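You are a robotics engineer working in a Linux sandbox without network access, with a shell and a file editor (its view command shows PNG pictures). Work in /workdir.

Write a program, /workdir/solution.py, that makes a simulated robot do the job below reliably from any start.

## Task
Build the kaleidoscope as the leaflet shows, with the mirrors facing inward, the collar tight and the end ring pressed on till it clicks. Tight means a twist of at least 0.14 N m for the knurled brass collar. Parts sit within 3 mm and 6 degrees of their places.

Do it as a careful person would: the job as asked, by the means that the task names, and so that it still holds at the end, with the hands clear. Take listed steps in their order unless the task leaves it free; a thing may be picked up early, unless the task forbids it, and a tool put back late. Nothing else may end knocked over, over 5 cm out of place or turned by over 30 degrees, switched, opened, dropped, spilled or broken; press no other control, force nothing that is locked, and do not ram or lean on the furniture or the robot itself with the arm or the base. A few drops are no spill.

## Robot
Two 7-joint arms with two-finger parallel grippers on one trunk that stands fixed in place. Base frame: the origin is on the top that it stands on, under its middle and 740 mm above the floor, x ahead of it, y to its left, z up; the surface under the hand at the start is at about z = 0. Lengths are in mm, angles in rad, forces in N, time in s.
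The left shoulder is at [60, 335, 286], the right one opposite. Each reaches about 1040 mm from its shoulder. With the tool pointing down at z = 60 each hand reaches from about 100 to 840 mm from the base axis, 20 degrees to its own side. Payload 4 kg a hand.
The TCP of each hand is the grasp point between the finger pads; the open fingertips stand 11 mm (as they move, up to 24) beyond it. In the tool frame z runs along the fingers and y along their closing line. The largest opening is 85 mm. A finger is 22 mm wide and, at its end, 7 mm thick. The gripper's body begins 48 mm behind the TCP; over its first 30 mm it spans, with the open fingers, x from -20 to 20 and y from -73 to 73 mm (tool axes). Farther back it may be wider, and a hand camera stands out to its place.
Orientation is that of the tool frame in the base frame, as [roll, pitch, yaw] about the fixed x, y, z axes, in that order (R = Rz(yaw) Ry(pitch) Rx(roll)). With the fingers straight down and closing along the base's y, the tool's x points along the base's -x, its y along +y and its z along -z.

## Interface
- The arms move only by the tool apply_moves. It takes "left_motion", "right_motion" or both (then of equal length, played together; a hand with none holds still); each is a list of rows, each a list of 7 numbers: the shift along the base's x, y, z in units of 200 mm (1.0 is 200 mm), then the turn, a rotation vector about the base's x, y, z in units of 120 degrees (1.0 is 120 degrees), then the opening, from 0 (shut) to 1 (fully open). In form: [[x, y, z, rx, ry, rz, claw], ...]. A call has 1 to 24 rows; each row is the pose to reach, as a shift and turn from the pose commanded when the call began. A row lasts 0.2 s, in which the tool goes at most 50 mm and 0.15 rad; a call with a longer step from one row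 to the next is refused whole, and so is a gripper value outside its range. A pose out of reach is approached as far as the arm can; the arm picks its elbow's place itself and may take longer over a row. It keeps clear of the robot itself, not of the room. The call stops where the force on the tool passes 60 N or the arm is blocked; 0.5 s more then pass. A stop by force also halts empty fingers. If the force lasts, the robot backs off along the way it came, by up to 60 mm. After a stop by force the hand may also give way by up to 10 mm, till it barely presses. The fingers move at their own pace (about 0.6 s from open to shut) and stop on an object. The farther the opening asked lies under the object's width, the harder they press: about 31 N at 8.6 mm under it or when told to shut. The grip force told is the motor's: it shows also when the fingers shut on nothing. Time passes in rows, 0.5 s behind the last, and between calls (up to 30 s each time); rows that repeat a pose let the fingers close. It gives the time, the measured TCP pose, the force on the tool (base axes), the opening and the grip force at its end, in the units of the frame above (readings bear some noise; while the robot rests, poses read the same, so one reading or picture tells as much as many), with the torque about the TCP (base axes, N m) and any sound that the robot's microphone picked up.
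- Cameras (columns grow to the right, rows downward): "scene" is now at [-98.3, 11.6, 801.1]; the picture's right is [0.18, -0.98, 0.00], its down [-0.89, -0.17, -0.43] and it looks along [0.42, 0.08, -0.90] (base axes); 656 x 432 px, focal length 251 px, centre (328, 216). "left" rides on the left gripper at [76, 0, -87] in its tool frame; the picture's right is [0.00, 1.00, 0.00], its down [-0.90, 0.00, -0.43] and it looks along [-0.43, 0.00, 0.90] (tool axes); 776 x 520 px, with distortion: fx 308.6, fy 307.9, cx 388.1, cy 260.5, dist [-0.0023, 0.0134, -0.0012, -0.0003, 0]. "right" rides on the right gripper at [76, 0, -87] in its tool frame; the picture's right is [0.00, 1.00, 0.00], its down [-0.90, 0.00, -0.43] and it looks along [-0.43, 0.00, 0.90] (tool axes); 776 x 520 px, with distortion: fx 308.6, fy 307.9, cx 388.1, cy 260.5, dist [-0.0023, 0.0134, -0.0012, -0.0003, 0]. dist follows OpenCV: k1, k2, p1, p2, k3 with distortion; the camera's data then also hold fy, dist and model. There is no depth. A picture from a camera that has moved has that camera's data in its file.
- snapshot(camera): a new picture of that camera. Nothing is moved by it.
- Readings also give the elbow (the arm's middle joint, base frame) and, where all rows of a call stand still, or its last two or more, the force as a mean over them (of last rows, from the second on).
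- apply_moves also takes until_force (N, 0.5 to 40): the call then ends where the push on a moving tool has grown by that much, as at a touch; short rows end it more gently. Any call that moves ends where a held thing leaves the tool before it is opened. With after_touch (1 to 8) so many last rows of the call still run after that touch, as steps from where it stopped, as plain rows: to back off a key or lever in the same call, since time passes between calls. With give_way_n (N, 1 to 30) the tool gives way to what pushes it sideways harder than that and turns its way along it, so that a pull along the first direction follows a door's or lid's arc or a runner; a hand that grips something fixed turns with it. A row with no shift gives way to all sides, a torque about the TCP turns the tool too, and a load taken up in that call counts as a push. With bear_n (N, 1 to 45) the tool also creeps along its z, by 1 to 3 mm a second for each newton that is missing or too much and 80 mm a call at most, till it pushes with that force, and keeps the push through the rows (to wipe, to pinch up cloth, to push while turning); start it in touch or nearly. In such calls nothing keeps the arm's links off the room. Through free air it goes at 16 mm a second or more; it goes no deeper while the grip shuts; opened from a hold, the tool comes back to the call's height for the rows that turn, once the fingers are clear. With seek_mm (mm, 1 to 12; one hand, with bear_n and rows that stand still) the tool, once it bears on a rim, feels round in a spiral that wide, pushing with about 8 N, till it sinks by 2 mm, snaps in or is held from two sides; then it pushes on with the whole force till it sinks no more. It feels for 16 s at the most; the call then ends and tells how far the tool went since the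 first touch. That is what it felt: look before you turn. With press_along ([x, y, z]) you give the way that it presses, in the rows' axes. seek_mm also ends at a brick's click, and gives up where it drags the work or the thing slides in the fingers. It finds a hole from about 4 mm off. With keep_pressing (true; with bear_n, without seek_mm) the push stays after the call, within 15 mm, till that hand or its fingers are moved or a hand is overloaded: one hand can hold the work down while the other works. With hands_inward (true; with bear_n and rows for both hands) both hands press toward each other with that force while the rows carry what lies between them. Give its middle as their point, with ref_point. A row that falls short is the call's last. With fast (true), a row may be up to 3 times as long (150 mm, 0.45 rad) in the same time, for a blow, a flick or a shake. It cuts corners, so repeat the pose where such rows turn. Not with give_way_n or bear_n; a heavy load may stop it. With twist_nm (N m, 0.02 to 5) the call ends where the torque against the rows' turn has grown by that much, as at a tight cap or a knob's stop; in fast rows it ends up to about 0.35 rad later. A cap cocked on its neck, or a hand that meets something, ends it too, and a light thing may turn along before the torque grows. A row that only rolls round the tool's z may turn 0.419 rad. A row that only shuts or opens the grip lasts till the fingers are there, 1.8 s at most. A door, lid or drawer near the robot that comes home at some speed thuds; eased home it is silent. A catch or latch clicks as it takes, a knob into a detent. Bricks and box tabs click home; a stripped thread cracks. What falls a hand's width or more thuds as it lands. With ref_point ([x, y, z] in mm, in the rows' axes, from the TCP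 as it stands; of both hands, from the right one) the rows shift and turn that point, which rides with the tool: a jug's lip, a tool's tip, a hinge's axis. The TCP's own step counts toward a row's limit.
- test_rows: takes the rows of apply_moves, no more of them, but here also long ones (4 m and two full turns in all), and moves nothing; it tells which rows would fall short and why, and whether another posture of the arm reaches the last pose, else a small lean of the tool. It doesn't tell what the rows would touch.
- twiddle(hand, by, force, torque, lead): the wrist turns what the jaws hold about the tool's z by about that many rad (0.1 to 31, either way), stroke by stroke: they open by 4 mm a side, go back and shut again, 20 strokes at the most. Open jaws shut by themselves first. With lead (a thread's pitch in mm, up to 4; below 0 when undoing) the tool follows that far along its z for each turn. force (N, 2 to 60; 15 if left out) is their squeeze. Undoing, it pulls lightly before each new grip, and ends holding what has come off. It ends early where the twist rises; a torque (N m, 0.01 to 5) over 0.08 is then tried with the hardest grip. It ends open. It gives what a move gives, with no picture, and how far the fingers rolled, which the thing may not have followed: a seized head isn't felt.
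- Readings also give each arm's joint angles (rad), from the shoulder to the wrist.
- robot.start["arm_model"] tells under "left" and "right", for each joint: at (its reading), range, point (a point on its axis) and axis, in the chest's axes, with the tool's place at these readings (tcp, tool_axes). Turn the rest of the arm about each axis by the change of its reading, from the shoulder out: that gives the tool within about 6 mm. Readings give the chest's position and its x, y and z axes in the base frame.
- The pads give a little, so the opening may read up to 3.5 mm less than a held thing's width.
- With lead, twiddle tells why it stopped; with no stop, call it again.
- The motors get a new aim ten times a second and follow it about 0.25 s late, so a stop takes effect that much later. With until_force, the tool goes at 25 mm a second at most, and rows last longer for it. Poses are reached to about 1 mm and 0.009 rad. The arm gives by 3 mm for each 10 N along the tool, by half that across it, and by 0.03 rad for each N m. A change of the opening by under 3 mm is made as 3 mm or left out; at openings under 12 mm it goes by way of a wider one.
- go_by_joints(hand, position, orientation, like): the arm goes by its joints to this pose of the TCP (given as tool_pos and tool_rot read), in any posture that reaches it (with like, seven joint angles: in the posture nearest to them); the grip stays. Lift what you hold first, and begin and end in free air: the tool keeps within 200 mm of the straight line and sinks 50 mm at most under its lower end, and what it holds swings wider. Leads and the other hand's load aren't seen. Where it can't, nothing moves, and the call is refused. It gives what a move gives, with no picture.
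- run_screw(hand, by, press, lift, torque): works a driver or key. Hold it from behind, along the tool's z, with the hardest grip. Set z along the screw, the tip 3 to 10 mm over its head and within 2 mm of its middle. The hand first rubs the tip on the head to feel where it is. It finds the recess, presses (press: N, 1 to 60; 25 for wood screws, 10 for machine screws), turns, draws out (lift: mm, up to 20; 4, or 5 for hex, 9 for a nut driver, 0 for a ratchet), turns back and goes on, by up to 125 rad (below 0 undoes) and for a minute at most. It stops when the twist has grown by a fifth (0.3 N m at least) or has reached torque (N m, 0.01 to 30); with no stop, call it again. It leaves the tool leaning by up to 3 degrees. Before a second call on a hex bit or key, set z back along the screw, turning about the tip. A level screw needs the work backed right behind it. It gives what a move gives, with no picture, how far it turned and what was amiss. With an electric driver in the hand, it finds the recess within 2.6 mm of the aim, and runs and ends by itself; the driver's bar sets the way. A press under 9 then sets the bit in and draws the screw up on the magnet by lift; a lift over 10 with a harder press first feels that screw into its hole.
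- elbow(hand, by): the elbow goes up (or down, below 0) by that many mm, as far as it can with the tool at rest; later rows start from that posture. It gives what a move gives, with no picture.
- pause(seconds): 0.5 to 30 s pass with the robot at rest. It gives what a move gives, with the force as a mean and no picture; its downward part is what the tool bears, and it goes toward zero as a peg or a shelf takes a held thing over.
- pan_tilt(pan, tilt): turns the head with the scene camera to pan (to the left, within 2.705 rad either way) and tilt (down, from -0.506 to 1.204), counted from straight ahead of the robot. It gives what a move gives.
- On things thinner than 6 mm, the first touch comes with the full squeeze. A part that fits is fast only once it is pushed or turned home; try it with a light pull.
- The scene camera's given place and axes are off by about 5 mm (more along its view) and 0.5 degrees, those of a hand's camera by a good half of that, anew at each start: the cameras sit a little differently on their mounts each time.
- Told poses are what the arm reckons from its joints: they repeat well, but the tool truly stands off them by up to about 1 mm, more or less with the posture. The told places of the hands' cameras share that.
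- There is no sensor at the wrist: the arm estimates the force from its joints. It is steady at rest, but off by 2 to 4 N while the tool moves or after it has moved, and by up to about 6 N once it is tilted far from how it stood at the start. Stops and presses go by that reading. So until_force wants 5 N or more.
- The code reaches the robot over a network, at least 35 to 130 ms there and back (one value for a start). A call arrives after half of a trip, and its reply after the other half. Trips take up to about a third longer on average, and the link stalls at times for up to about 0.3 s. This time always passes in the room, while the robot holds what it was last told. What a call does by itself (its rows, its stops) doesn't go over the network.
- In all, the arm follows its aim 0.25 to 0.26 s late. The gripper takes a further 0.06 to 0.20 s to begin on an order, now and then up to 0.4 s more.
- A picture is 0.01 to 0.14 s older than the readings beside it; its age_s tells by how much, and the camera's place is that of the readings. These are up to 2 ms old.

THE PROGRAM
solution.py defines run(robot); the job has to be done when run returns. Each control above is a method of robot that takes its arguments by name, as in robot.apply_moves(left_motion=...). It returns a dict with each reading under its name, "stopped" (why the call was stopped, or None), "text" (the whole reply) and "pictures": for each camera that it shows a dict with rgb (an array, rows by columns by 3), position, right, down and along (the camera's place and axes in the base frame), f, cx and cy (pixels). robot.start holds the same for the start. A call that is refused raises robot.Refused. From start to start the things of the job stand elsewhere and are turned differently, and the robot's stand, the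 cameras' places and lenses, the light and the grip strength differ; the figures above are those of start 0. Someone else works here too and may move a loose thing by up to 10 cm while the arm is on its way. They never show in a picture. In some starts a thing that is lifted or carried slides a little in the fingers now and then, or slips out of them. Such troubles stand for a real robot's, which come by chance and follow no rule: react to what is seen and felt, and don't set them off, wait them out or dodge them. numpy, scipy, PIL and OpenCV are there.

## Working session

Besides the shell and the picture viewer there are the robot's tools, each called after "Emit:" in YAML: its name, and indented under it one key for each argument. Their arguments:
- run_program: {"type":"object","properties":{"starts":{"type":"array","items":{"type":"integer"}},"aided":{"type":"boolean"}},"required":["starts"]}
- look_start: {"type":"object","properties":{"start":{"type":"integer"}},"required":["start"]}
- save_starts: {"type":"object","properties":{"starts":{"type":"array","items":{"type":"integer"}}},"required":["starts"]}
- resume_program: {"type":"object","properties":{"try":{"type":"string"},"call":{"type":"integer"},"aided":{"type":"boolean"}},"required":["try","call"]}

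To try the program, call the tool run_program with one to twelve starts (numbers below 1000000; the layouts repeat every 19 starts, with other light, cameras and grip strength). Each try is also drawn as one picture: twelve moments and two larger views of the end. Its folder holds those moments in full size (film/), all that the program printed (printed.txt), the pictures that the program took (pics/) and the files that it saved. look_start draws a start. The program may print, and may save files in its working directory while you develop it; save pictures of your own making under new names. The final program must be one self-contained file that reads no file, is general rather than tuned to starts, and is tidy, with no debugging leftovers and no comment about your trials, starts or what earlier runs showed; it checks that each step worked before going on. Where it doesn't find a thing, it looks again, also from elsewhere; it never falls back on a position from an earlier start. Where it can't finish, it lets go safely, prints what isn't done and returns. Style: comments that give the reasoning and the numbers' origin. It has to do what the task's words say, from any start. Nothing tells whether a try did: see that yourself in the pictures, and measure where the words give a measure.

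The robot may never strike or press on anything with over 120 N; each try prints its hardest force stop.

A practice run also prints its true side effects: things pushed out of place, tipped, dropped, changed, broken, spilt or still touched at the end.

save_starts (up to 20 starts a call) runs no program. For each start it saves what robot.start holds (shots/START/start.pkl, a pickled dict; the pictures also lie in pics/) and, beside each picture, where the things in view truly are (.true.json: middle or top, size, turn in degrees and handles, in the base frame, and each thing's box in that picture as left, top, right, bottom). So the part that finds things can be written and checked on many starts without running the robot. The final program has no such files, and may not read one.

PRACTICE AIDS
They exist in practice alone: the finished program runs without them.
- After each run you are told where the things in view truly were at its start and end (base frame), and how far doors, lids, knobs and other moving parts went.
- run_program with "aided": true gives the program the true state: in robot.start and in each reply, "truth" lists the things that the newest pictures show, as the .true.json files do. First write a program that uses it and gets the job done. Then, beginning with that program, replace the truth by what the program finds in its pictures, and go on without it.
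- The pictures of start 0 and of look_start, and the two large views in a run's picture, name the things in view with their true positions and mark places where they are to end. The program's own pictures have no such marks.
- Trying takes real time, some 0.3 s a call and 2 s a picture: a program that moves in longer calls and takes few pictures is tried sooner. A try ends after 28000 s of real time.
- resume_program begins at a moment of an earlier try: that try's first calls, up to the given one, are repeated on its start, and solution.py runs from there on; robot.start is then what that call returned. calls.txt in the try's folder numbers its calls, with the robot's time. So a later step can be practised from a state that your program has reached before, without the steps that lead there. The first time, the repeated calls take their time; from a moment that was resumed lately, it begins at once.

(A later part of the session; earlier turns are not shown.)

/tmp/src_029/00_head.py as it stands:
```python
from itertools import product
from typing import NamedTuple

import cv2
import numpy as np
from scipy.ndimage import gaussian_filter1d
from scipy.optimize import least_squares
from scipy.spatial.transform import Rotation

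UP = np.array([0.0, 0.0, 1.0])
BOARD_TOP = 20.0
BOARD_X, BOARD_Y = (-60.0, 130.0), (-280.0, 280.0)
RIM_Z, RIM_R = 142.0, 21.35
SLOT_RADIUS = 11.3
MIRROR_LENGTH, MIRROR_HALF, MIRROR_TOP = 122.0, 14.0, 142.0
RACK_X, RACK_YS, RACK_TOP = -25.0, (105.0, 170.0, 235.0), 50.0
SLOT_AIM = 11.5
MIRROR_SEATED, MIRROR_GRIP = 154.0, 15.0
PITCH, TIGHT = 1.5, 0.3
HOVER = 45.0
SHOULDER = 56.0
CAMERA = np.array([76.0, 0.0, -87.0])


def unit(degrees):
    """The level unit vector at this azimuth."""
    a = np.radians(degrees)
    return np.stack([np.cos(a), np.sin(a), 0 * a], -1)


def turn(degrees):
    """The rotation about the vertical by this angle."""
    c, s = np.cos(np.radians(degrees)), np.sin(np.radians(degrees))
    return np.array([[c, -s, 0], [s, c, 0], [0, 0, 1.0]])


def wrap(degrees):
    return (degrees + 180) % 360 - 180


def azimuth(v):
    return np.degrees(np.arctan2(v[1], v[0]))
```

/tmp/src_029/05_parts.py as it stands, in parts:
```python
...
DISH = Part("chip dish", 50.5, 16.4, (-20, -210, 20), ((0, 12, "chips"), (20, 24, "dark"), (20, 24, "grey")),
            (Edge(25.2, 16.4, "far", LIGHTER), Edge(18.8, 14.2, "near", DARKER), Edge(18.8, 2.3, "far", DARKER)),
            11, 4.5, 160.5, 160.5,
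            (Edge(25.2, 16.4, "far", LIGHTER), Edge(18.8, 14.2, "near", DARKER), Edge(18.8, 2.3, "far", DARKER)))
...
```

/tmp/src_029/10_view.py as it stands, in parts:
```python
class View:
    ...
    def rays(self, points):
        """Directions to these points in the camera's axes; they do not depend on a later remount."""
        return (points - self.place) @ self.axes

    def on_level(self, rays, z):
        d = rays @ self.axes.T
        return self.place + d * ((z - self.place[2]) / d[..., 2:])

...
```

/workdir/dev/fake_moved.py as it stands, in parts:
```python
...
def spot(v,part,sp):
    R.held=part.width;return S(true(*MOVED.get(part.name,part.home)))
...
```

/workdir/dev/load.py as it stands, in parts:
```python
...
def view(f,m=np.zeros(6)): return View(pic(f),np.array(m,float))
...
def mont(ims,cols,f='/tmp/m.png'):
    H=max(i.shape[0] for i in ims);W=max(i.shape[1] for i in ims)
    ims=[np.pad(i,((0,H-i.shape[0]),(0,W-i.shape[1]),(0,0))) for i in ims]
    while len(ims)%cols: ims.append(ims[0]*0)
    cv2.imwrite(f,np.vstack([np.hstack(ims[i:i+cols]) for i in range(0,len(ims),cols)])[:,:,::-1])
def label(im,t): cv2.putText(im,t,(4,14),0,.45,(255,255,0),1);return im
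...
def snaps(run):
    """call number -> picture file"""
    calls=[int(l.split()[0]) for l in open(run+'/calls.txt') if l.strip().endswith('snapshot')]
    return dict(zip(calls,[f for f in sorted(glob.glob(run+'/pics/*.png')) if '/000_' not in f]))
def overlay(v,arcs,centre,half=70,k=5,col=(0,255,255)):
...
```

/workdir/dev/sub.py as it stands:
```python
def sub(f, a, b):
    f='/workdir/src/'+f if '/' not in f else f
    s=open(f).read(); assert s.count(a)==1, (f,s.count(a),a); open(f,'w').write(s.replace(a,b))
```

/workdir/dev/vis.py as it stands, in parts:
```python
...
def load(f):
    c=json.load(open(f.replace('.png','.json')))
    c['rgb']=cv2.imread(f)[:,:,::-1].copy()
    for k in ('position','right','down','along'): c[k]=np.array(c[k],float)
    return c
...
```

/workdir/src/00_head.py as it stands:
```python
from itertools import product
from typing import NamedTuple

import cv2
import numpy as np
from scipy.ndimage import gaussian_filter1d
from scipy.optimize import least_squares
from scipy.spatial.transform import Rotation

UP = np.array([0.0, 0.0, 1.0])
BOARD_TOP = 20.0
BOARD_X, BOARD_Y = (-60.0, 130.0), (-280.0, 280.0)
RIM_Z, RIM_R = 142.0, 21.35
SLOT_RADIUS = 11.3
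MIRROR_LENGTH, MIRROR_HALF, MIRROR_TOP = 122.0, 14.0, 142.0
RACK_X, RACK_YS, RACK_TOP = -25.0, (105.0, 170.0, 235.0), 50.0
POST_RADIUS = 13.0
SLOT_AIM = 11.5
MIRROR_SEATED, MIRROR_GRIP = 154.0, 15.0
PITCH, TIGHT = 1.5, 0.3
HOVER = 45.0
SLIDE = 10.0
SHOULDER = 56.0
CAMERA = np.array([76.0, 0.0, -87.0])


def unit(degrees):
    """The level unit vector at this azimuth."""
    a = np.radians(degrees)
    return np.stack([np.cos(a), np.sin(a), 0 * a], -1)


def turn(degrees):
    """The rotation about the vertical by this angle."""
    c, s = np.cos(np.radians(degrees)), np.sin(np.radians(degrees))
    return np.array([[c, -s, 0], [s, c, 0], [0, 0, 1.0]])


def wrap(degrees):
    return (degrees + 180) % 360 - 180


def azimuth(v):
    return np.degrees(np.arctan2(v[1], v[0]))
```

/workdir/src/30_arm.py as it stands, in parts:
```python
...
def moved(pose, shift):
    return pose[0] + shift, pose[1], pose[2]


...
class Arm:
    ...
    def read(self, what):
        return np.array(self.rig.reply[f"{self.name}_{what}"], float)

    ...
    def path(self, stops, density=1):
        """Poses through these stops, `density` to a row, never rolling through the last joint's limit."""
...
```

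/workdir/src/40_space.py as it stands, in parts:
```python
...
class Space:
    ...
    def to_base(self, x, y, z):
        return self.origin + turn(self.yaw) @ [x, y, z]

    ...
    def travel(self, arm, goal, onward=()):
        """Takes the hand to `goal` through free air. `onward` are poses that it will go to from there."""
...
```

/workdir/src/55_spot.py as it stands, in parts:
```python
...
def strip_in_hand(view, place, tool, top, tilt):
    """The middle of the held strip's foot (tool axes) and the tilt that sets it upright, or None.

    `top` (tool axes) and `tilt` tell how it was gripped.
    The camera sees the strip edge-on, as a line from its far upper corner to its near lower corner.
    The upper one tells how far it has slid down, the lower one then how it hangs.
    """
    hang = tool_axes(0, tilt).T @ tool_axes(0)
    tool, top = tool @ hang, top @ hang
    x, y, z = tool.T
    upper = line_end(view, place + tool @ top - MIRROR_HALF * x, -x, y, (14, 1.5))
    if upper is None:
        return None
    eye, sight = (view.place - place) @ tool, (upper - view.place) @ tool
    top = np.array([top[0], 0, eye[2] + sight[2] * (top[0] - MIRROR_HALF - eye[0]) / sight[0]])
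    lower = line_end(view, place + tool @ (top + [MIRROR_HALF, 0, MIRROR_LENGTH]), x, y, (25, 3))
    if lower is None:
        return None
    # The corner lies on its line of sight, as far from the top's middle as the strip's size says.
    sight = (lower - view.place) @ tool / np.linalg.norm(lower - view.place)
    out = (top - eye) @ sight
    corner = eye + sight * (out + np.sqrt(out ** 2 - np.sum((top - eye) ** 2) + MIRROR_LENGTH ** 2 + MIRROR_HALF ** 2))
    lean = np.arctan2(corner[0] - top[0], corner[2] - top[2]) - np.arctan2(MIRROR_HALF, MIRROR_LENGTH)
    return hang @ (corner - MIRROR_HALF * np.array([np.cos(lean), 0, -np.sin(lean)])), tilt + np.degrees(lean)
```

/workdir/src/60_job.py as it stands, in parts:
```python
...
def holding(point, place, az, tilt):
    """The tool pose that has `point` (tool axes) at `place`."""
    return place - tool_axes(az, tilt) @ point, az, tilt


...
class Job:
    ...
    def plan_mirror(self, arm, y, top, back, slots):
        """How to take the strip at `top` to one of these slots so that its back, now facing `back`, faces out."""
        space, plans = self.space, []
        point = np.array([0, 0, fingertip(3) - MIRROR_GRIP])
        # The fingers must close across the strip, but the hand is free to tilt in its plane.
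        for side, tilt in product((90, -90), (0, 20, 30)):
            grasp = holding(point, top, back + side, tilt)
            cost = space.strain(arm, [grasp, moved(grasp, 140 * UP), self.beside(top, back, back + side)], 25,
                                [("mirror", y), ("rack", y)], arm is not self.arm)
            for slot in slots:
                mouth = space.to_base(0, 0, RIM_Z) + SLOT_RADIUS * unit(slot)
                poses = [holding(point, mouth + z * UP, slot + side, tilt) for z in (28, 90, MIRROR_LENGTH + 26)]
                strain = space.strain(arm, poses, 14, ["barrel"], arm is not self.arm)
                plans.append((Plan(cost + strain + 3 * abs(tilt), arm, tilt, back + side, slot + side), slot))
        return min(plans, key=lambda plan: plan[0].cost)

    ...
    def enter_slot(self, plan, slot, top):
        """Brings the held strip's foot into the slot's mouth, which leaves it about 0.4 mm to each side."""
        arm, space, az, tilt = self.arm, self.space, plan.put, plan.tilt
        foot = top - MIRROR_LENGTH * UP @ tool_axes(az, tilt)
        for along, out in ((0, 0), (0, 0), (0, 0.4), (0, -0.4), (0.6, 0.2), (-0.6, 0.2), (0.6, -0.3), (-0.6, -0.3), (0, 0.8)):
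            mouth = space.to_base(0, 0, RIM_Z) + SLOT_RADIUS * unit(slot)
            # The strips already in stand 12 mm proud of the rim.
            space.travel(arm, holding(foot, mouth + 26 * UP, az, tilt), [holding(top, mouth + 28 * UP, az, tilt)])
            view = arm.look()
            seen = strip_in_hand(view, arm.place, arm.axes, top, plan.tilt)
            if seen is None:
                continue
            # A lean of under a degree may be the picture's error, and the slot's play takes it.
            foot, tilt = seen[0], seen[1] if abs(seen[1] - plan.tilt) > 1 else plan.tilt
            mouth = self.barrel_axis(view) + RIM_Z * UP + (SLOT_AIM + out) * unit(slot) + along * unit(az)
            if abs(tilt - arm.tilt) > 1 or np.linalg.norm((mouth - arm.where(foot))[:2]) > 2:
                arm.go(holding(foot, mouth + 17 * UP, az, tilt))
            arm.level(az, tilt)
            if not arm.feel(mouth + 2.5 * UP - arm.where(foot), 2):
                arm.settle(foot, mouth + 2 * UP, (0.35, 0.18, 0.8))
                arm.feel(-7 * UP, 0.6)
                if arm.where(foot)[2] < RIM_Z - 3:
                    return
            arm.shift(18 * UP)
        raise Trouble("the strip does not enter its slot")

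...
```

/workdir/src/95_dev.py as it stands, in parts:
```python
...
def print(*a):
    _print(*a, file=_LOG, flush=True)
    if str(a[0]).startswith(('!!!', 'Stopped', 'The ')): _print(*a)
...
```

View /tmp/m.png

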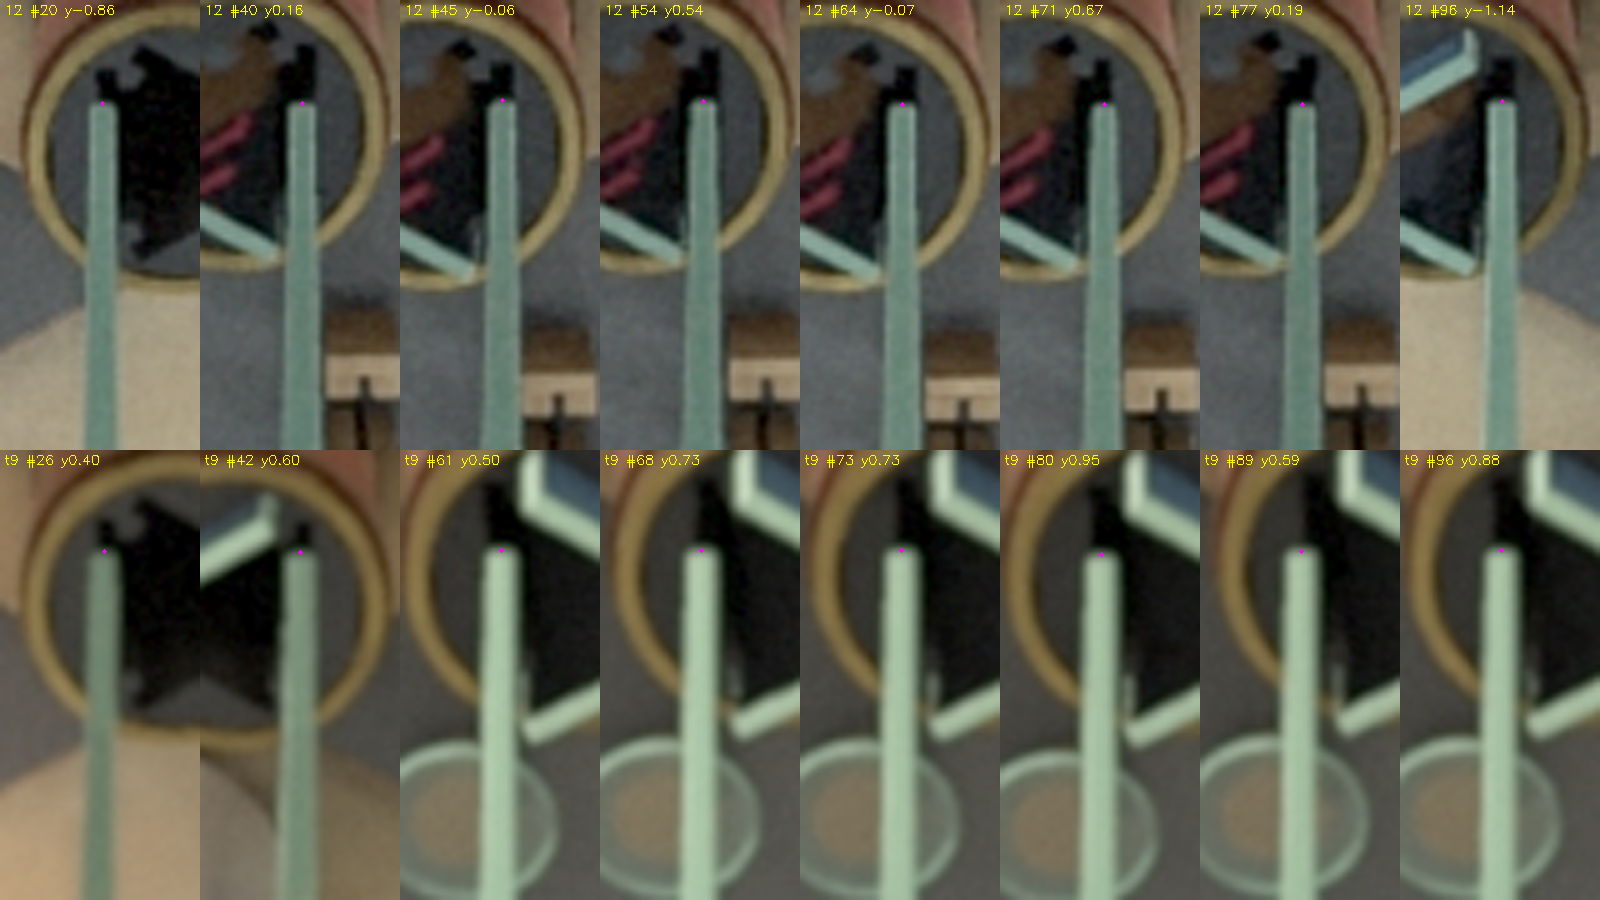

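```bash
cd /workdir && python3 - <<'E'
import sys;sys.path.insert(0,'dev')
from sub import sub
sub('src/00_head.py','SLOT_AIM = 11.5','SLOT_AIM = 11.6')
sub('src/00_head.py','MIRROR_SEATED, MIRROR_GRIP = 154.0, 15.0','MIRROR_SEATED, MIRROR_GRIP = 154.0, 20.0')
sub('src/55_spot.py','-x, y, (14, 1.5))','-x, y, (MIRROR_GRIP - 2, 1.5))')
sub('src/60_job.py','''                mouth = space.to_base(0, 0, RIM_Z) + SLOT_RADIUS * unit(slot)
                poses = [holding(point, mouth + z * UP, slot + side, tilt) for z in (28, 90, MIRROR_LENGTH + 26)]
''','''                poses = [holding(point, space.to_base(0, 0, z) + SLOT_RADIUS * unit(slot), slot + side, tilt)
                         for z in np.linspace(MIRROR_SEATED + MIRROR_GRIP, RIM_Z + MIRROR_LENGTH + 26, 3)]
''')
sub('src/60_job.py','''        for along, out in ((0, 0), (0, 0), (0, 0.4), (0, -0.4), (0.6, 0.2), (-0.6, 0.2), (0.6, -0.3), (-0.6, -0.3), (0, 0.8)):
''','''        # Aim and landing are each about 0.2 mm off, so later tries spread out by steps of that play.
        for along, out in 2 * ((0, 0), (0, 0.3), (0, -0.3), (0.6, 0.1), (-0.6, 0.1), (0, 0.6), (0.6, -0.4), (-0.6, -0.4)):
''')
sub('src/60_job.py','''            space.travel(arm, holding(foot, mouth + 26 * UP, az, tilt), [holding(top, mouth + 28 * UP, az, tilt)])
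''','''            hover = holding(foot, mouth + 26 * UP, az, tilt)
            space.travel(arm, hover, [moved(hover, (MIRROR_GRIP - MIRROR_LENGTH - 14) * UP)])
''')
E
(python3 dev/fake.py 0 5 > /tmp/a.txt 2>&1 & python3 dev/fake.py 2 15 > /tmp/b.txt 2>&1; wait; cat /tmp/a.txt /tmp/b.txt); dev/build.sh
```

```text
start 0 The kaleidoscope is built.
   t 297 cpu 6 [ 24.  99.  99.  40. 184.  44. 161. 144.] q7 147 m l t0 c6 | m l t0 c11 | m l t0 c17 | colla l t0 c3 | twiddle 150 from roll 90 | clear l t5 c12 | chip  l t0 c9 | frost l t0 c4 | end r l t0 c6
start 5 The kaleidoscope is built.
   t 299 cpu 8 [ 50.  99.  99.  44. 184.  66.  97. 232.] q7 151 m l t0 c6 | m l t0 c10 | m l t0 c17 | colla l t0 c2 | twiddle 150 from roll 70 | clear l t20 c32 | chip  l t15 c29 | frost l t0 c6 | end r l t0 c8
start 2 The kaleidoscope is built.
   t 363 cpu 11 [ 5. 99. 99.  9. 16. 71.  8. 22.] q7 167 JOINTS | m l t0 c8 | m l t0 c70 | m l t20 c113 | colla l t0 c12 | twiddle 120 from roll 140 | clear r t25 c52 | WAY [113.  86. 290.] | clear r t25 c40 | chip  r t25 c37 | frost r t5 c15 | end r r t0 c14
start 15 The kaleidoscope is built.
   t 371 cpu 12 [ 5. 99. 99.  9. 13. 71.  8. 22.] q7 174 ELBOW | JOINTS | m l t0 c8 | m l t0 c69 | m l t20 c114 | colla l t0 c12 | twiddle 120 from roll 140 | clear r t25 c52 | WAY [114.  86. 290.] | clear r t25 c44 | chip  r t25 c45 | frost r t5 c20 | end r r t0 c15
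1526 solution.py
```

Emit:
run_program:
  starts: [21,33,23,24,25,26,27,29,47,52,53,55]

```text
start 21: the program ran to its end; ended at 471 s after 217 calls; force stops 0; side effects: none; picture: runs/031_start21/film.png
truly, at the start (base frame, mm): mirror strip middle [165.0, -65.0, 81.0], turned -90.0 degrees; mirror strip middle [165.0, -130.0, 81.0], turned -90.0 degrees; mirror strip middle [165.0, -195.0, 81.0], turned -90.0 degrees; frosted round pane middle [260.0, -415.0, 40.0], turned 0.0 degrees; knurled brass collar middle [270.0, -130.0, 35.0], turned 0.0 degrees; red end ring middle [260.0, -510.0, 32.0], turned 0.0 degrees; kaleidoscope leaflet middle [483.0, -409.0, 133.0], turned -94.0 degrees; kaleidoscope barrel middle [190.0, -300.0, 81.0], turned -90.0 degrees; kaleidoscope work board middle [225.0, -300.0, 24.0], turned -90.0 degrees
truly, at the end (base frame, mm): mirror strip middle [179.0, -301.0, 93.0], turned 90.0 degrees; mirror strip middle [197.0, -310.0, 93.0], turned -150.0 degrees; mirror strip middle [196.0, -291.0, 93.0], turned -28.0 degrees; clear round pane middle [190.0, -300.0, 159.0], turned 13.0 degrees; glass chip dish middle [191.0, -300.0, 169.0], turned -31.0 degrees; frosted round pane middle [191.0, -300.0, 177.0], turned 122.0 degrees; knurled brass collar middle [190.0, -300.0, 150.0], turned -179.0 degrees; red end ring middle [190.0, -300.0, 172.0], turned 78.0 degrees; kaleidoscope barrel middle [190.0, -300.0, 81.0], turned -89.0 degrees; kaleidoscope work board middle [225.0, -300.0, 24.0], turned -90.0 degrees; kaleidoscope leaflet middle [483.0, -409.0, 133.0], turned -94.0 degrees; checked cloth middle [293.0, 225.0, 21.0], its own corners [[407.0, 249.0, 1.0], [330.0, 149.0, 1.0], [250.0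, 213.0, 31.0], [277.0, 357.0, 1.0]], 27% lying open
The kaleidoscope is built.

start 33: the program ran to its end; ended at 454 s after 217 calls; force stops 0; side effects: none; picture: runs/031_start33/film.png
truly, at the start (base frame, mm): mirror strip middle [165.0, -65.0, 81.0], turned -90.0 degrees; mirror strip middle [165.0, -130.0, 81.0], turned -90.0 degrees; mirror strip middle [165.0, -195.0, 81.0], turned -90.0 degrees; frosted round pane middle [260.0, -415.0, 40.0], turned 0.0 degrees; knurled brass collar middle [270.0, -130.0, 35.0], turned 0.0 degrees; red end ring middle [260.0, -510.0, 32.0], turned 0.0 degrees; kaleidoscope leaflet middle [475.0, -394.0, 133.0], turned -80.0 degrees; kaleidoscope barrel middle [190.0, -300.0, 81.0], turned -90.0 degrees
truly, at the end (base frame, mm): mirror strip middle [179.0, -300.0, 93.0], turned 90.0 degrees; mirror strip middle [196.0, -309.0, 93.0], turned -151.0 degrees; mirror strip middle [196.0, -290.0, 93.0], turned -30.0 degrees; clear round pane middle [190.0, -300.0, 159.0], turned 13.0 degrees; glass chip dish middle [190.0, -300.0, 169.0], turned -31.0 degrees; frosted round pane middle [190.0, -300.0, 177.0], turned 122.0 degrees; knurled brass collar middle [190.0, -300.0, 150.0], turned 178.0 degrees; red end ring middle [190.0, -300.0, 172.0], turned 79.0 degrees; kaleidoscope barrel middle [190.0, -300.0, 81.0], turned -90.0 degrees; kaleidoscope work board middle [225.0, -300.0, 24.0], turned -90.0 degrees; kaleidoscope leaflet middle [475.0, -394.0, 133.0], turned -80.0 degrees; checked cloth middle [293.0, 225.0, 21.0], its own corners [[407.0, 249.0, 1.0], [330.0, 149.0, 1.0], [250.0, 213.0, 31.0], [277.0, 357.0, 1.0]], 27% lying open
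!!! MISS #79 it slipped out of the fingers
The kaleidoscope is built.

start 23: the program ran to its end; ended at 382 s after 184 calls; force stops 0; side effects: none; picture: runs/031_start23/film.png
truly, at the start (base frame, mm): mirror strip middle [424.0, 403.0, 81.0], turned -135.0 degrees; mirror strip middle [378.0, 357.0, 81.0], turned -135.0 degrees; mirror strip middle [332.0, 311.0, 81.0], turned -135.0 degrees; clear round pane middle [180.0, 152.0, 40.0], turned -45.0 degrees; glass chip dish middle [113.0, 85.0, 28.0], turned -45.0 degrees; frosted round pane middle [244.0, 88.0, 40.0], turned -45.0 degrees; knurled brass collar middle [453.0, 283.0, 35.0], turned -45.0 degrees; red end ring middle [177.0, 21.0, 32.0], turned -45.0 degrees; kaleidoscope barrel middle [276.0, 219.0, 81.0], turned -135.0 degrees; kaleidoscope leaflet middle [546.0, 98.0, 133.0], turned -130.0 degrees
truly, at the end (base frame, mm): mirror strip middle [273.0, 208.0, 93.0], turned 165.0 degrees; clear round pane middle [276.0, 220.0, 159.0], turned 28.0 degrees; glass chip dish middle [276.0, 218.0, 169.0], turned 15.0 degrees; frosted round pane middle [276.0, 217.0, 177.0], turned -18.0 degrees; knurled brass collar middle [276.0, 219.0, 150.0], turned -74.0 degrees; red end ring middle [276.0, 219.0, 172.0], turned 1.0 degrees; kaleidoscope barrel middle [276.0, 219.0, 81.0], turned -135.0 degrees; kaleidoscope work board middle [301.0, 194.0, 24.0], turned -135.0 degrees; kaleidoscope leaflet middle [546.0, 98.0, 133.0], turned -130.0 degrees
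The kaleidoscope is built.

start 24: the program ran to its end; ended at 389 s after 195 calls; force stops 0; side effects: none; picture: runs/031_start24/film.png
truly, at the start (base frame, mm): mirror strip middle [424.0, 474.0, 81.0], turned -135.0 degrees; mirror strip middle [378.0, 428.0, 81.0], turned -135.0 degrees; mirror strip middle [332.0, 382.0, 81.0], turned -135.0 degrees; clear round pane middle [180.0, 223.0, 40.0], turned -45.0 degrees; glass chip dish middle [113.0, 156.0, 28.0], turned -45.0 degrees; frosted round pane middle [244.0, 159.0, 40.0], turned -45.0 degrees; knurled brass collar middle [453.0, 354.0, 35.0], turned -45.0 degrees; red end ring middle [177.0, 92.0, 32.0], turned -45.0 degrees; kaleidoscope leaflet middle [440.0, 55.0, 133.0], turned -144.0 degrees; kaleidoscope barrel middle [276.0, 290.0, 81.0], turned -135.0 degrees; kaleidoscope work board middle [301.0, 265.0, 24.0], turned -135.0 degrees
truly, at the end (base frame, mm): clear round pane middle [276.0, 290.0, 159.0], turned 88.0 degrees; glass chip dish middle [276.0, 290.0, 169.0], turned 60.0 degrees; frosted round pane middle [276.0, 290.0, 177.0], turned 1.0 degrees; knurled brass collar middle [276.0, 290.0, 150.0], turned -58.0 degrees; red end ring middle [276.0, 290.0, 172.0], turned 14.0 degrees; kaleidoscope barrel middle [276.0, 290.0, 81.0], turned -134.0 degrees; kaleidoscope work board middle [301.0, 265.0, 24.0], turned -135.0 degrees; kaleidoscope leaflet middle [440.0, 55.0, 133.0], turned -144.0 degrees
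The kaleidoscope is built.

start 25: the program ran to its end; ended at 443 s after 229 calls; force stops 0; side effects: none; picture: runs/031_start25/film.png
truly, at the start (base frame, mm): mirror strip middle [424.0, 474.0, 81.0], turned -135.0 degrees; mirror strip middle [378.0, 428.0, 81.0], turned -135.0 degrees; mirror strip middle [332.0, 382.0, 81.0], turned -135.0 degrees; clear round pane middle [180.0, 223.0, 40.0], turned -45.0 degrees; glass chip dish middle [113.0, 156.0, 28.0], turned -45.0 degrees; frosted round pane middle [244.0, 159.0, 40.0], turned -45.0 degrees; knurled brass collar middle [453.0, 354.0, 35.0], turned -45.0 degrees; red end ring middle [177.0, 92.0, 32.0], turned -45.0 degrees; kaleidoscope leaflet middle [462.0, 68.0, 133.0], turned -130.0 degrees; checked cloth middle [720.0, 589.0, 21.0], its own corners [[818.0, 524.0, 1.0], [692.0, 509.0, 1.0], [681.0, 610.0, 31.0], [802.0, 693.0, 1.0]], 27% lying open; kaleidoscope barrel middle [276.0, 290.0, 81.0], turned -135.0 degrees
truly, at the end (base frame, mm): glass chip dish middle [276.0, 290.0, 169.0], turned 13.0 degrees; frosted round pane middle [276.0, 291.0, 177.0], turned -14.0 degrees; knurled brass collar middle [276.0, 290.0, 150.0], turned -54.0 degrees; red end ring middle [276.0, 290.0, 172.0], turned 5.0 degrees; kaleidoscope barrel middle [276.0, 290.0, 81.0], turned -134.0 degrees; kaleidoscope work board middle [300.0, 265.0, 24.0], turned -135.0 degrees; kaleidoscope leaflet middle [462.0, 68.0, 133.0], turned -130.0 degrees
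The kaleidoscope is built.

start 26: the program ran to its end; ended at 378 s after 189 calls; force stops 0; side effects: none; picture: runs/031_start26/film.png
truly, at the start (base frame, mm): mirror strip middle [424.0, 403.0, 81.0], turned -135.0 degrees; mirror strip middle [378.0, 357.0, 81.0], turned -135.0 degrees; mirror strip middle [332.0, 311.0, 81.0], turned -135.0 degrees; clear round pane middle [180.0, 152.0, 40.0], turned -45.0 degrees; glass chip dish middle [113.0, 85.0, 28.0], turned -45.0 degrees; frosted round pane middle [244.0, 88.0, 40.0], turned -45.0 degrees; knurled brass collar middle [453.0, 283.0, 35.0], turned -45.0 degrees; red end ring middle [177.0, 21.0, 32.0], turned -45.0 degrees; kaleidoscope leaflet middle [470.0, 24.0, 133.0], turned -141.0 degrees; kaleidoscope barrel middle [276.0, 219.0, 81.0], turned -135.0 degrees
truly, at the end (base frame, mm): mirror strip middle [273.0, 208.0, 93.0], turned 166.0 degrees; glass chip dish middle [276.0, 220.0, 169.0], turned 15.0 degrees; frosted round pane middle [276.0, 220.0, 177.0], turned -17.0 degrees; knurled brass collar middle [276.0, 219.0, 150.0], turned -73.0 degrees; red end ring middle [276.0, 219.0, 172.0], turned 2.0 degrees; kaleidoscope barrel middle [276.0, 219.0, 81.0], turned -134.0 degrees; kaleidoscope work board middle [301.0, 194.0, 24.0], turned -135.0 degrees; kaleidoscope leaflet middle [470.0, 24.0, 133.0], turned -141.0 degrees
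The kaleidoscope is built.

start 27: the program ran to its end; ended at 390 s after 191 calls; force stops 0; side effects: none; picture: runs/031_start27/film.png
truly, at the start (base frame, mm): mirror strip middle [424.0, 474.0, 81.0], turned -135.0 degrees; mirror strip middle [378.0, 428.0, 81.0], turned -135.0 degrees; mirror strip middle [332.0, 382.0, 81.0], turned -135.0 degrees; clear round pane middle [180.0, 223.0, 40.0], turned -45.0 degrees; glass chip dish middle [113.0, 156.0, 28.0], turned -45.0 degrees; frosted round pane middle [244.0, 159.0, 40.0], turned -45.0 degrees; knurled brass collar middle [452.0, 354.0, 35.0], turned -45.0 degrees; red end ring middle [177.0, 92.0, 32.0], turned -45.0 degrees; kaleidoscope leaflet middle [393.0, 52.0, 133.0], turned -134.0 degrees; kaleidoscope barrel middle [276.0, 290.0, 81.0], turned -135.0 degrees; kaleidoscope work board middle [300.0, 265.0, 24.0], turned -135.0 degrees
truly, at the end (base frame, mm): clear round pane middle [276.0, 290.0, 159.0], turned 89.0 degrees; glass chip dish middle [276.0, 289.0, 169.0], turned 45.0 degrees; frosted round pane middle [275.0, 289.0, 177.0], turned -17.0 degrees; knurled brass collar middle [276.0, 290.0, 150.0], turned -59.0 degrees; red end ring middle [276.0, 290.0, 172.0], turned 0.0 degrees; kaleidoscope leaflet middle [393.0, 52.0, 133.0], turned -134.0 degrees; kaleidoscope barrel middle [276.0, 290.0, 81.0], turned -134.0 degrees; kaleidoscope work board middle [300.0, 265.0, 24.0], turned -135.0 degrees
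The kaleidoscope is built.

start 29: the program ran to its end; ended at 366 s after 186 calls; force stops 0; side effects: none; picture: runs/031_start29/film.png
truly, at the start (base frame, mm): mirror strip middle [424.0, 403.0, 81.0], turned -135.0 degrees; mirror strip middle [378.0, 357.0, 81.0], turned -135.0 degrees; mirror strip middle [332.0, 311.0, 81.0], turned -135.0 degrees; clear round pane middle [180.0, 152.0, 40.0], turned -45.0 degrees; glass chip dish middle [113.0, 85.0, 28.0], turned -45.0 degrees; frosted round pane middle [244.0, 88.0, 40.0], turned -45.0 degrees; knurled brass collar middle [453.0, 283.0, 35.0], turned -45.0 degrees; red end ring middle [177.0, 21.0, 32.0], turned -45.0 degrees; kaleidoscope leaflet middle [537.0, 74.0, 133.0], turned -128.0 degrees; kaleidoscope barrel middle [276.0, 219.0, 81.0], turned -135.0 degrees; checked cloth middle [720.0, 518.0, 21.0], its own corners [[818.0, 454.0, 1.0], [692.0, 438.0, 1.0], [681.0, 539.0, 31.0], [802.0, 622.0, 1.0]], 27% lying open
truly, at the end (base frame, mm): glass chip dish middle [276.0, 219.0, 169.0], turned 15.0 degrees; frosted round pane middle [276.0, 219.0, 177.0], turned -17.0 degrees; knurled brass collar middle [276.0, 219.0, 150.0], turned -71.0 degrees; red end ring middle [276.0, 219.0, 172.0], turned 0.0 degrees; kaleidoscope barrel middle [276.0, 219.0, 81.0], turned -134.0 degrees; kaleidoscope work board middle [301.0, 194.0, 24.0], turned -135.0 degrees; kaleidoscope leaflet middle [537.0, 74.0, 133.0], turned -128.0 degrees
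The kaleidoscope is built.

start 47: the program ran to its end; ended at 492 s after 231 calls; force stops 0; side effects: none; picture: runs/031_start47/film.png
truly, at the start (base frame, mm): mirror strip middle [165.0, -65.0, 81.0], turned -90.0 degrees; mirror strip middle [165.0, -130.0, 81.0], turned -90.0 degrees; mirror strip middle [165.0, -195.0, 81.0], turned -90.0 degrees; frosted round pane middle [260.0, -415.0, 40.0], turned 0.0 degrees; knurled brass collar middle [270.0, -130.0, 35.0], turned 0.0 degrees; red end ring middle [260.0, -510.0, 32.0], turned 0.0 degrees; kaleidoscope leaflet middle [469.0, -410.0, 133.0], turned -91.0 degrees; kaleidoscope barrel middle [190.0, -300.0, 81.0], turned -90.0 degrees
truly, at the end (base frame, mm): mirror strip middle [178.0, -300.0, 93.0], turned 91.0 degrees; mirror strip middle [195.0, -310.0, 93.0], turned -149.0 degrees; mirror strip middle [195.0, -290.0, 93.0], turned -29.0 degrees; clear round pane middle [190.0, -300.0, 159.0], turned 43.0 degrees; glass chip dish middle [189.0, -300.0, 169.0], turned 15.0 degrees; frosted round pane middle [189.0, -301.0, 177.0], turned -47.0 degrees; knurled brass collar middle [190.0, -300.0, 150.0], turned -169.0 degrees; red end ring middle [190.0, -300.0, 172.0], turned 63.0 degrees; kaleidoscope barrel middle [190.0, -300.0, 81.0], turned -89.0 degrees; kaleidoscope work board middle [225.0, -300.0, 24.0], turned -90.0 degrees; checked cloth middle [293.0, 225.0, 21.0], its own corners [[407.0, 249.0, 1.0], [330.0, 149.0, 1.0], [250.0, 213.0, 31.0], [277.0, 357.0, 1.0]], 27% lying open; kaleidoscope leaflet middle [469.0, -410.0, 133.0], turned -91.0 degrees
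!!! MISS #90 it slipped out of the fingers
The kaleidoscope is built.

start 52: the program ran to its end; ended at 465 s after 226 calls; force stops 0; side effects: none; picture: runs/031_start52/film.png
truly, at the start (base frame, mm): mirror strip middle [165.0, -65.0, 81.0], turned -90.0 degrees; mirror strip middle [165.0, -130.0, 81.0], turned -90.0 degrees; mirror strip middle [165.0, -195.0, 81.0], turned -90.0 degrees; clear round pane middle [170.0, -415.0, 40.0], turned 0.0 degrees; glass chip dish middle [170.0, -510.0, 28.0], turned 0.0 degrees; frosted round pane middle [260.0, -415.0, 40.0], turned 0.0 degrees; knurled brass collar middle [270.0, -130.0, 35.0], turned 0.0 degrees; red end ring middle [260.0, -510.0, 32.0], turned 0.0 degrees; kaleidoscope leaflet middle [475.0, -394.0, 133.0], turned -80.0 degrees; kaleidoscope barrel middle [190.0, -300.0, 81.0], turned -90.0 degrees
truly, at the end (base frame, mm): mirror strip middle [179.0, -301.0, 93.0], turned 91.0 degrees; mirror strip middle [196.0, -310.0, 93.0], turned -149.0 degrees; mirror strip middle [196.0, -290.0, 93.0], turned -28.0 degrees; clear round pane middle [190.0, -301.0, 159.0], turned 44.0 degrees; glass chip dish middle [190.0, -300.0, 169.0], turned 45.0 degrees; frosted round pane middle [191.0, -301.0, 177.0], turned -47.0 degrees; knurled brass collar middle [190.0, -300.0, 150.0], turned -179.0 degrees; red end ring middle [190.0, -300.0, 172.0], turned 45.0 degrees; kaleidoscope barrel middle [190.0, -300.0, 81.0], turned -89.0 degrees; kaleidoscope work board middle [225.0, -300.0, 24.0], turned -90.0 degrees; checked cloth middle [293.0, 225.0, 21.0], its own corners [[407.0, 249.0, 1.0], [330.0, 149.0, 1.0], [250.0, 213.0, 31.0], [277.0, 357.0, 1.0]], 27%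 lying open; kaleidoscope leaflet middle [475.0, -394.0, 133.0], turned -80.0 degrees
The kaleidoscope is built.

start 53: the program ran to its end; ended at 459 s after 224 calls; force stops 0; side effects: none; picture: runs/031_start53/film.png
truly, at the start (base frame, mm): mirror strip middle [165.0, -65.0, 81.0], turned -90.0 degrees; mirror strip middle [165.0, -130.0, 81.0], turned -90.0 degrees; mirror strip middle [165.0, -195.0, 81.0], turned -90.0 degrees; clear round pane middle [170.0, -415.0, 40.0], turned 0.0 degrees; glass chip dish middle [170.0, -510.0, 28.0], turned 0.0 degrees; frosted round pane middle [260.0, -415.0, 40.0], turned 0.0 degrees; knurled brass collar middle [270.0, -130.0, 35.0], turned 0.0 degrees; red end ring middle [260.0, -510.0, 32.0], turned 0.0 degrees; kaleidoscope leaflet middle [487.0, -376.0, 133.0], turned -91.0 degrees; kaleidoscope barrel middle [190.0, -300.0, 81.0], turned -90.0 degrees; kaleidoscope work board middle [225.0, -300.0, 24.0], turned -90.0 degrees
truly, at the end (base frame, mm): mirror strip middle [178.0, -300.0, 93.0], turned 90.0 degrees; mirror strip middle [195.0, -310.0, 93.0], turned -149.0 degrees; mirror strip middle [195.0, -290.0, 93.0], turned -29.0 degrees; clear round pane middle [191.0, -300.0, 159.0], turned 27.0 degrees; glass chip dish middle [190.0, -300.0, 169.0], turned -31.0 degrees; frosted round pane middle [190.0, -300.0, 177.0], turned 122.0 degrees; knurled brass collar middle [190.0, -300.0, 150.0], turned -179.0 degrees; red end ring middle [190.0, -300.0, 172.0], turned 79.0 degrees; kaleidoscope barrel middle [190.0, -300.0, 81.0], turned -89.0 degrees; kaleidoscope work board middle [225.0, -300.0, 24.0], turned -90.0 degrees; kaleidoscope leaflet middle [487.0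, -376.0, 133.0], turned -91.0 degrees; checked cloth middle [293.0, 225.0, 21.0], its own corners [[407.0, 249.0, 1.0], [330.0, 149.0, 1.0], [250.0, 213.0, 31.0], [277.0, 357.0, 1.0]], 27% lying open
The kaleidoscope is built.

start 55: the program ran to its end; ended at 453 s after 210 calls; force stops 0; side effects: none; picture: runs/031_start55/film.png
truly, at the start (base frame, mm): mirror strip middle [165.0, -65.0, 81.0], turned -90.0 degrees; mirror strip middle [165.0, -130.0, 81.0], turned -90.0 degrees; mirror strip middle [165.0, -195.0, 81.0], turned -90.0 degrees; frosted round pane middle [260.0, -415.0, 40.0], turned 0.0 degrees; knurled brass collar middle [270.0, -130.0, 35.0], turned 0.0 degrees; red end ring middle [260.0, -510.0, 32.0], turned 0.0 degrees; kaleidoscope leaflet middle [460.0, -415.0, 133.0], turned -92.0 degrees; kaleidoscope barrel middle [190.0, -300.0, 81.0], turned -90.0 degrees
truly, at the end (base frame, mm): mirror strip middle [179.0, -300.0, 93.0], turned 90.0 degrees; mirror strip middle [196.0, -310.0, 93.0], turned -150.0 degrees; mirror strip middle [196.0, -290.0, 93.0], turned -30.0 degrees; clear round pane middle [191.0, -300.0, 159.0], turned 13.0 degrees; glass chip dish middle [190.0, -300.0, 169.0], turned -31.0 degrees; frosted round pane middle [191.0, -300.0, 177.0], turned 122.0 degrees; knurled brass collar middle [190.0, -300.0, 150.0], turned -178.0 degrees; red end ring middle [190.0, -300.0, 172.0], turned 77.0 degrees; kaleidoscope barrel middle [190.0, -300.0, 81.0], turned -90.0 degrees; kaleidoscope work board middle [225.0, -300.0, 24.0], turned -90.0 degrees; kaleidoscope leaflet middle [460.0, -415.0, 133.0], turned -92.0 degrees; checked cloth middle [293.0, 225.0, 21.0], its own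 corners [[407.0, 249.0, 1.0], [330.0, 149.0, 1.0], [250.0, 213.0, 31.0], [277.0, 357.0, 1.0]], 27% lying open
The kaleidoscope is built.
```

```bash
cd /workdir && python3 dev/summ.py 031; python3 dev/entry.py 031
```

```text
031_start21 tries [1, 1, 1] sw 31 | s9 landed +7.1
031_start23 tries [1, 2, 1] sw 19 | 
031_start24 tries [1, 1, 1] sw 23 | 
031_start25 tries [1, 2, 1] sw 32 | s4 slid 3 ; chip dish at [ -13. -199.   20.] ; chip dish at [  23. -146.   20.] ; chip dish q0.56 ; chip dish at [  23. -146.   20.] ; chip dish q0.56
031_start26 tries [1, 2, 1] sw 12 | 
031_start27 tries [1, 2, 1] sw 35 | chip dish at [  14. -167.   20.] ; chip dish q0.60 ; chip dish at [  13. -166.   20.] ; chip dish q0.57
031_start29 tries [1, 1, 1] sw 16 | 
031_start33 tries [1, 1, 1] sw 27 | s5 #79 it slipped out of the finge
031_start47 tries [1, 1, 2] sw 39 | s5 #90 it slipped out of the finge ; collar at [ 57. 162.  20.] ; collar at [ 57. 163.  20.]
031_start52 tries [1, 1, 1] sw 38 | 
031_start53 tries [1, 1, 1] sw 32 | 
031_start55 tries [1, 1, 2] sw 22 | 
('A1', 2, 'slot 15 side +90 tilt 0') 23: OK y+0.2 | 26: OK y+0.6 | 29: OK y+0.4
('A1', 3, 'slot 135 side -90 tilt 0') 23: x y-0.9, OK y-1.1 | 26: x y+0.4, OK y+0.4 | 29: OK y-0.2
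('A1', 4, 'slot 255 side -90 tilt 0') 23: OK y+0.8 | 26: OK y+0.4 | 29: OK y+0.1
('A2', 2, 'slot 15 side +90 tilt 0') 24: OK y+0.7 | 25: OK y-0.4 | 27: OK y+0.1
('A2', 3, 'slot 135 side -90 tilt 0') 24: OK y+0.4 | 25: x y+0.3, OK y+0.2 | 27: x y-0.2, OK y-0.8
('A2', 4, 'slot 255 side -90 tilt 0') 24: OK y+0.0 | 25: OK y-1.4 | 27: OK y+0.6
('B', 2, 'slot 60 side +90 tilt 0') 21: OK y+0.5 | 33: OK y-1.0 | 47: OK y+0.2 | 52: OK y+0.7 | 53: OK y+0.3 | 55: OK y+0.2
('B', 3, 'slot 300 side -90 tilt 0') 21: OK y+0.8 | 33: OK y-0.8 | 47: OK y-0.4 | 52: OK y-0.1 | 53: OK y-1.0 | 55: OK y+0.5
('B', 4, 'slot 180 side +90 tilt 20') 21: OK y+0.3 | 33: OK y+0.1 | 47: x y-0.8, OK y-0.5 | 52: OK y+0.4 | 53: OK y-1.2 | 55: x y-0.2, OK y+0.4
```

```bash
cd /workdir && cat > dev/t_dish.py <<'E'
exec(open('/workdir/dev/load.py').read())
class Sp:
    def __init__(s,o,y): s.origin,s.yaw=o,y
def cases(name,pat='runs/0[23]*_start*'):
    for run in sorted(glob.glob('/workdir/'+pat)):
        try: V=pickle.load(open(run+'/vision.pkl','rb'));S=snaps(run)
        except Exception as e: continue
        looks={v['call']:v for v in V if v['kind']=='look'}
        for v in V:
            if v['kind']=='spot' and v['args'][0]==name and v['call'] in S:
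                yield run.split('/')[-1],v['call'],view(S[v['call']],looks[v['call']]['mount']),Sp(*v['args'][1])
if __name__=='__main__':
  ims=[]
  for run,call,vw,sp in cases('chip dish','runs/031_start*'):
    s=spot(vw,DISH,sp)
    if not s: print(run,'none');continue
    pts=[]
    for r,h in set(map(tuple,s.circles)):
        m=(s.circles==[r,h]).all(1);pts.append((vw.on_level(s.rays[m],20+h),0,0))
    if run[-2:] in('25','27','21','23','47','29'):
        ims.append(label(overlay(vw,[(pts,(255,0,255))],s.bottom+8*UP,half=80,k=3),'%s q%.2f g%.2f'%(run,s.quality,s.growth)))
  mont(ims,3)
E
python3 dev/t_dish.py
```

```text
(no output)
```

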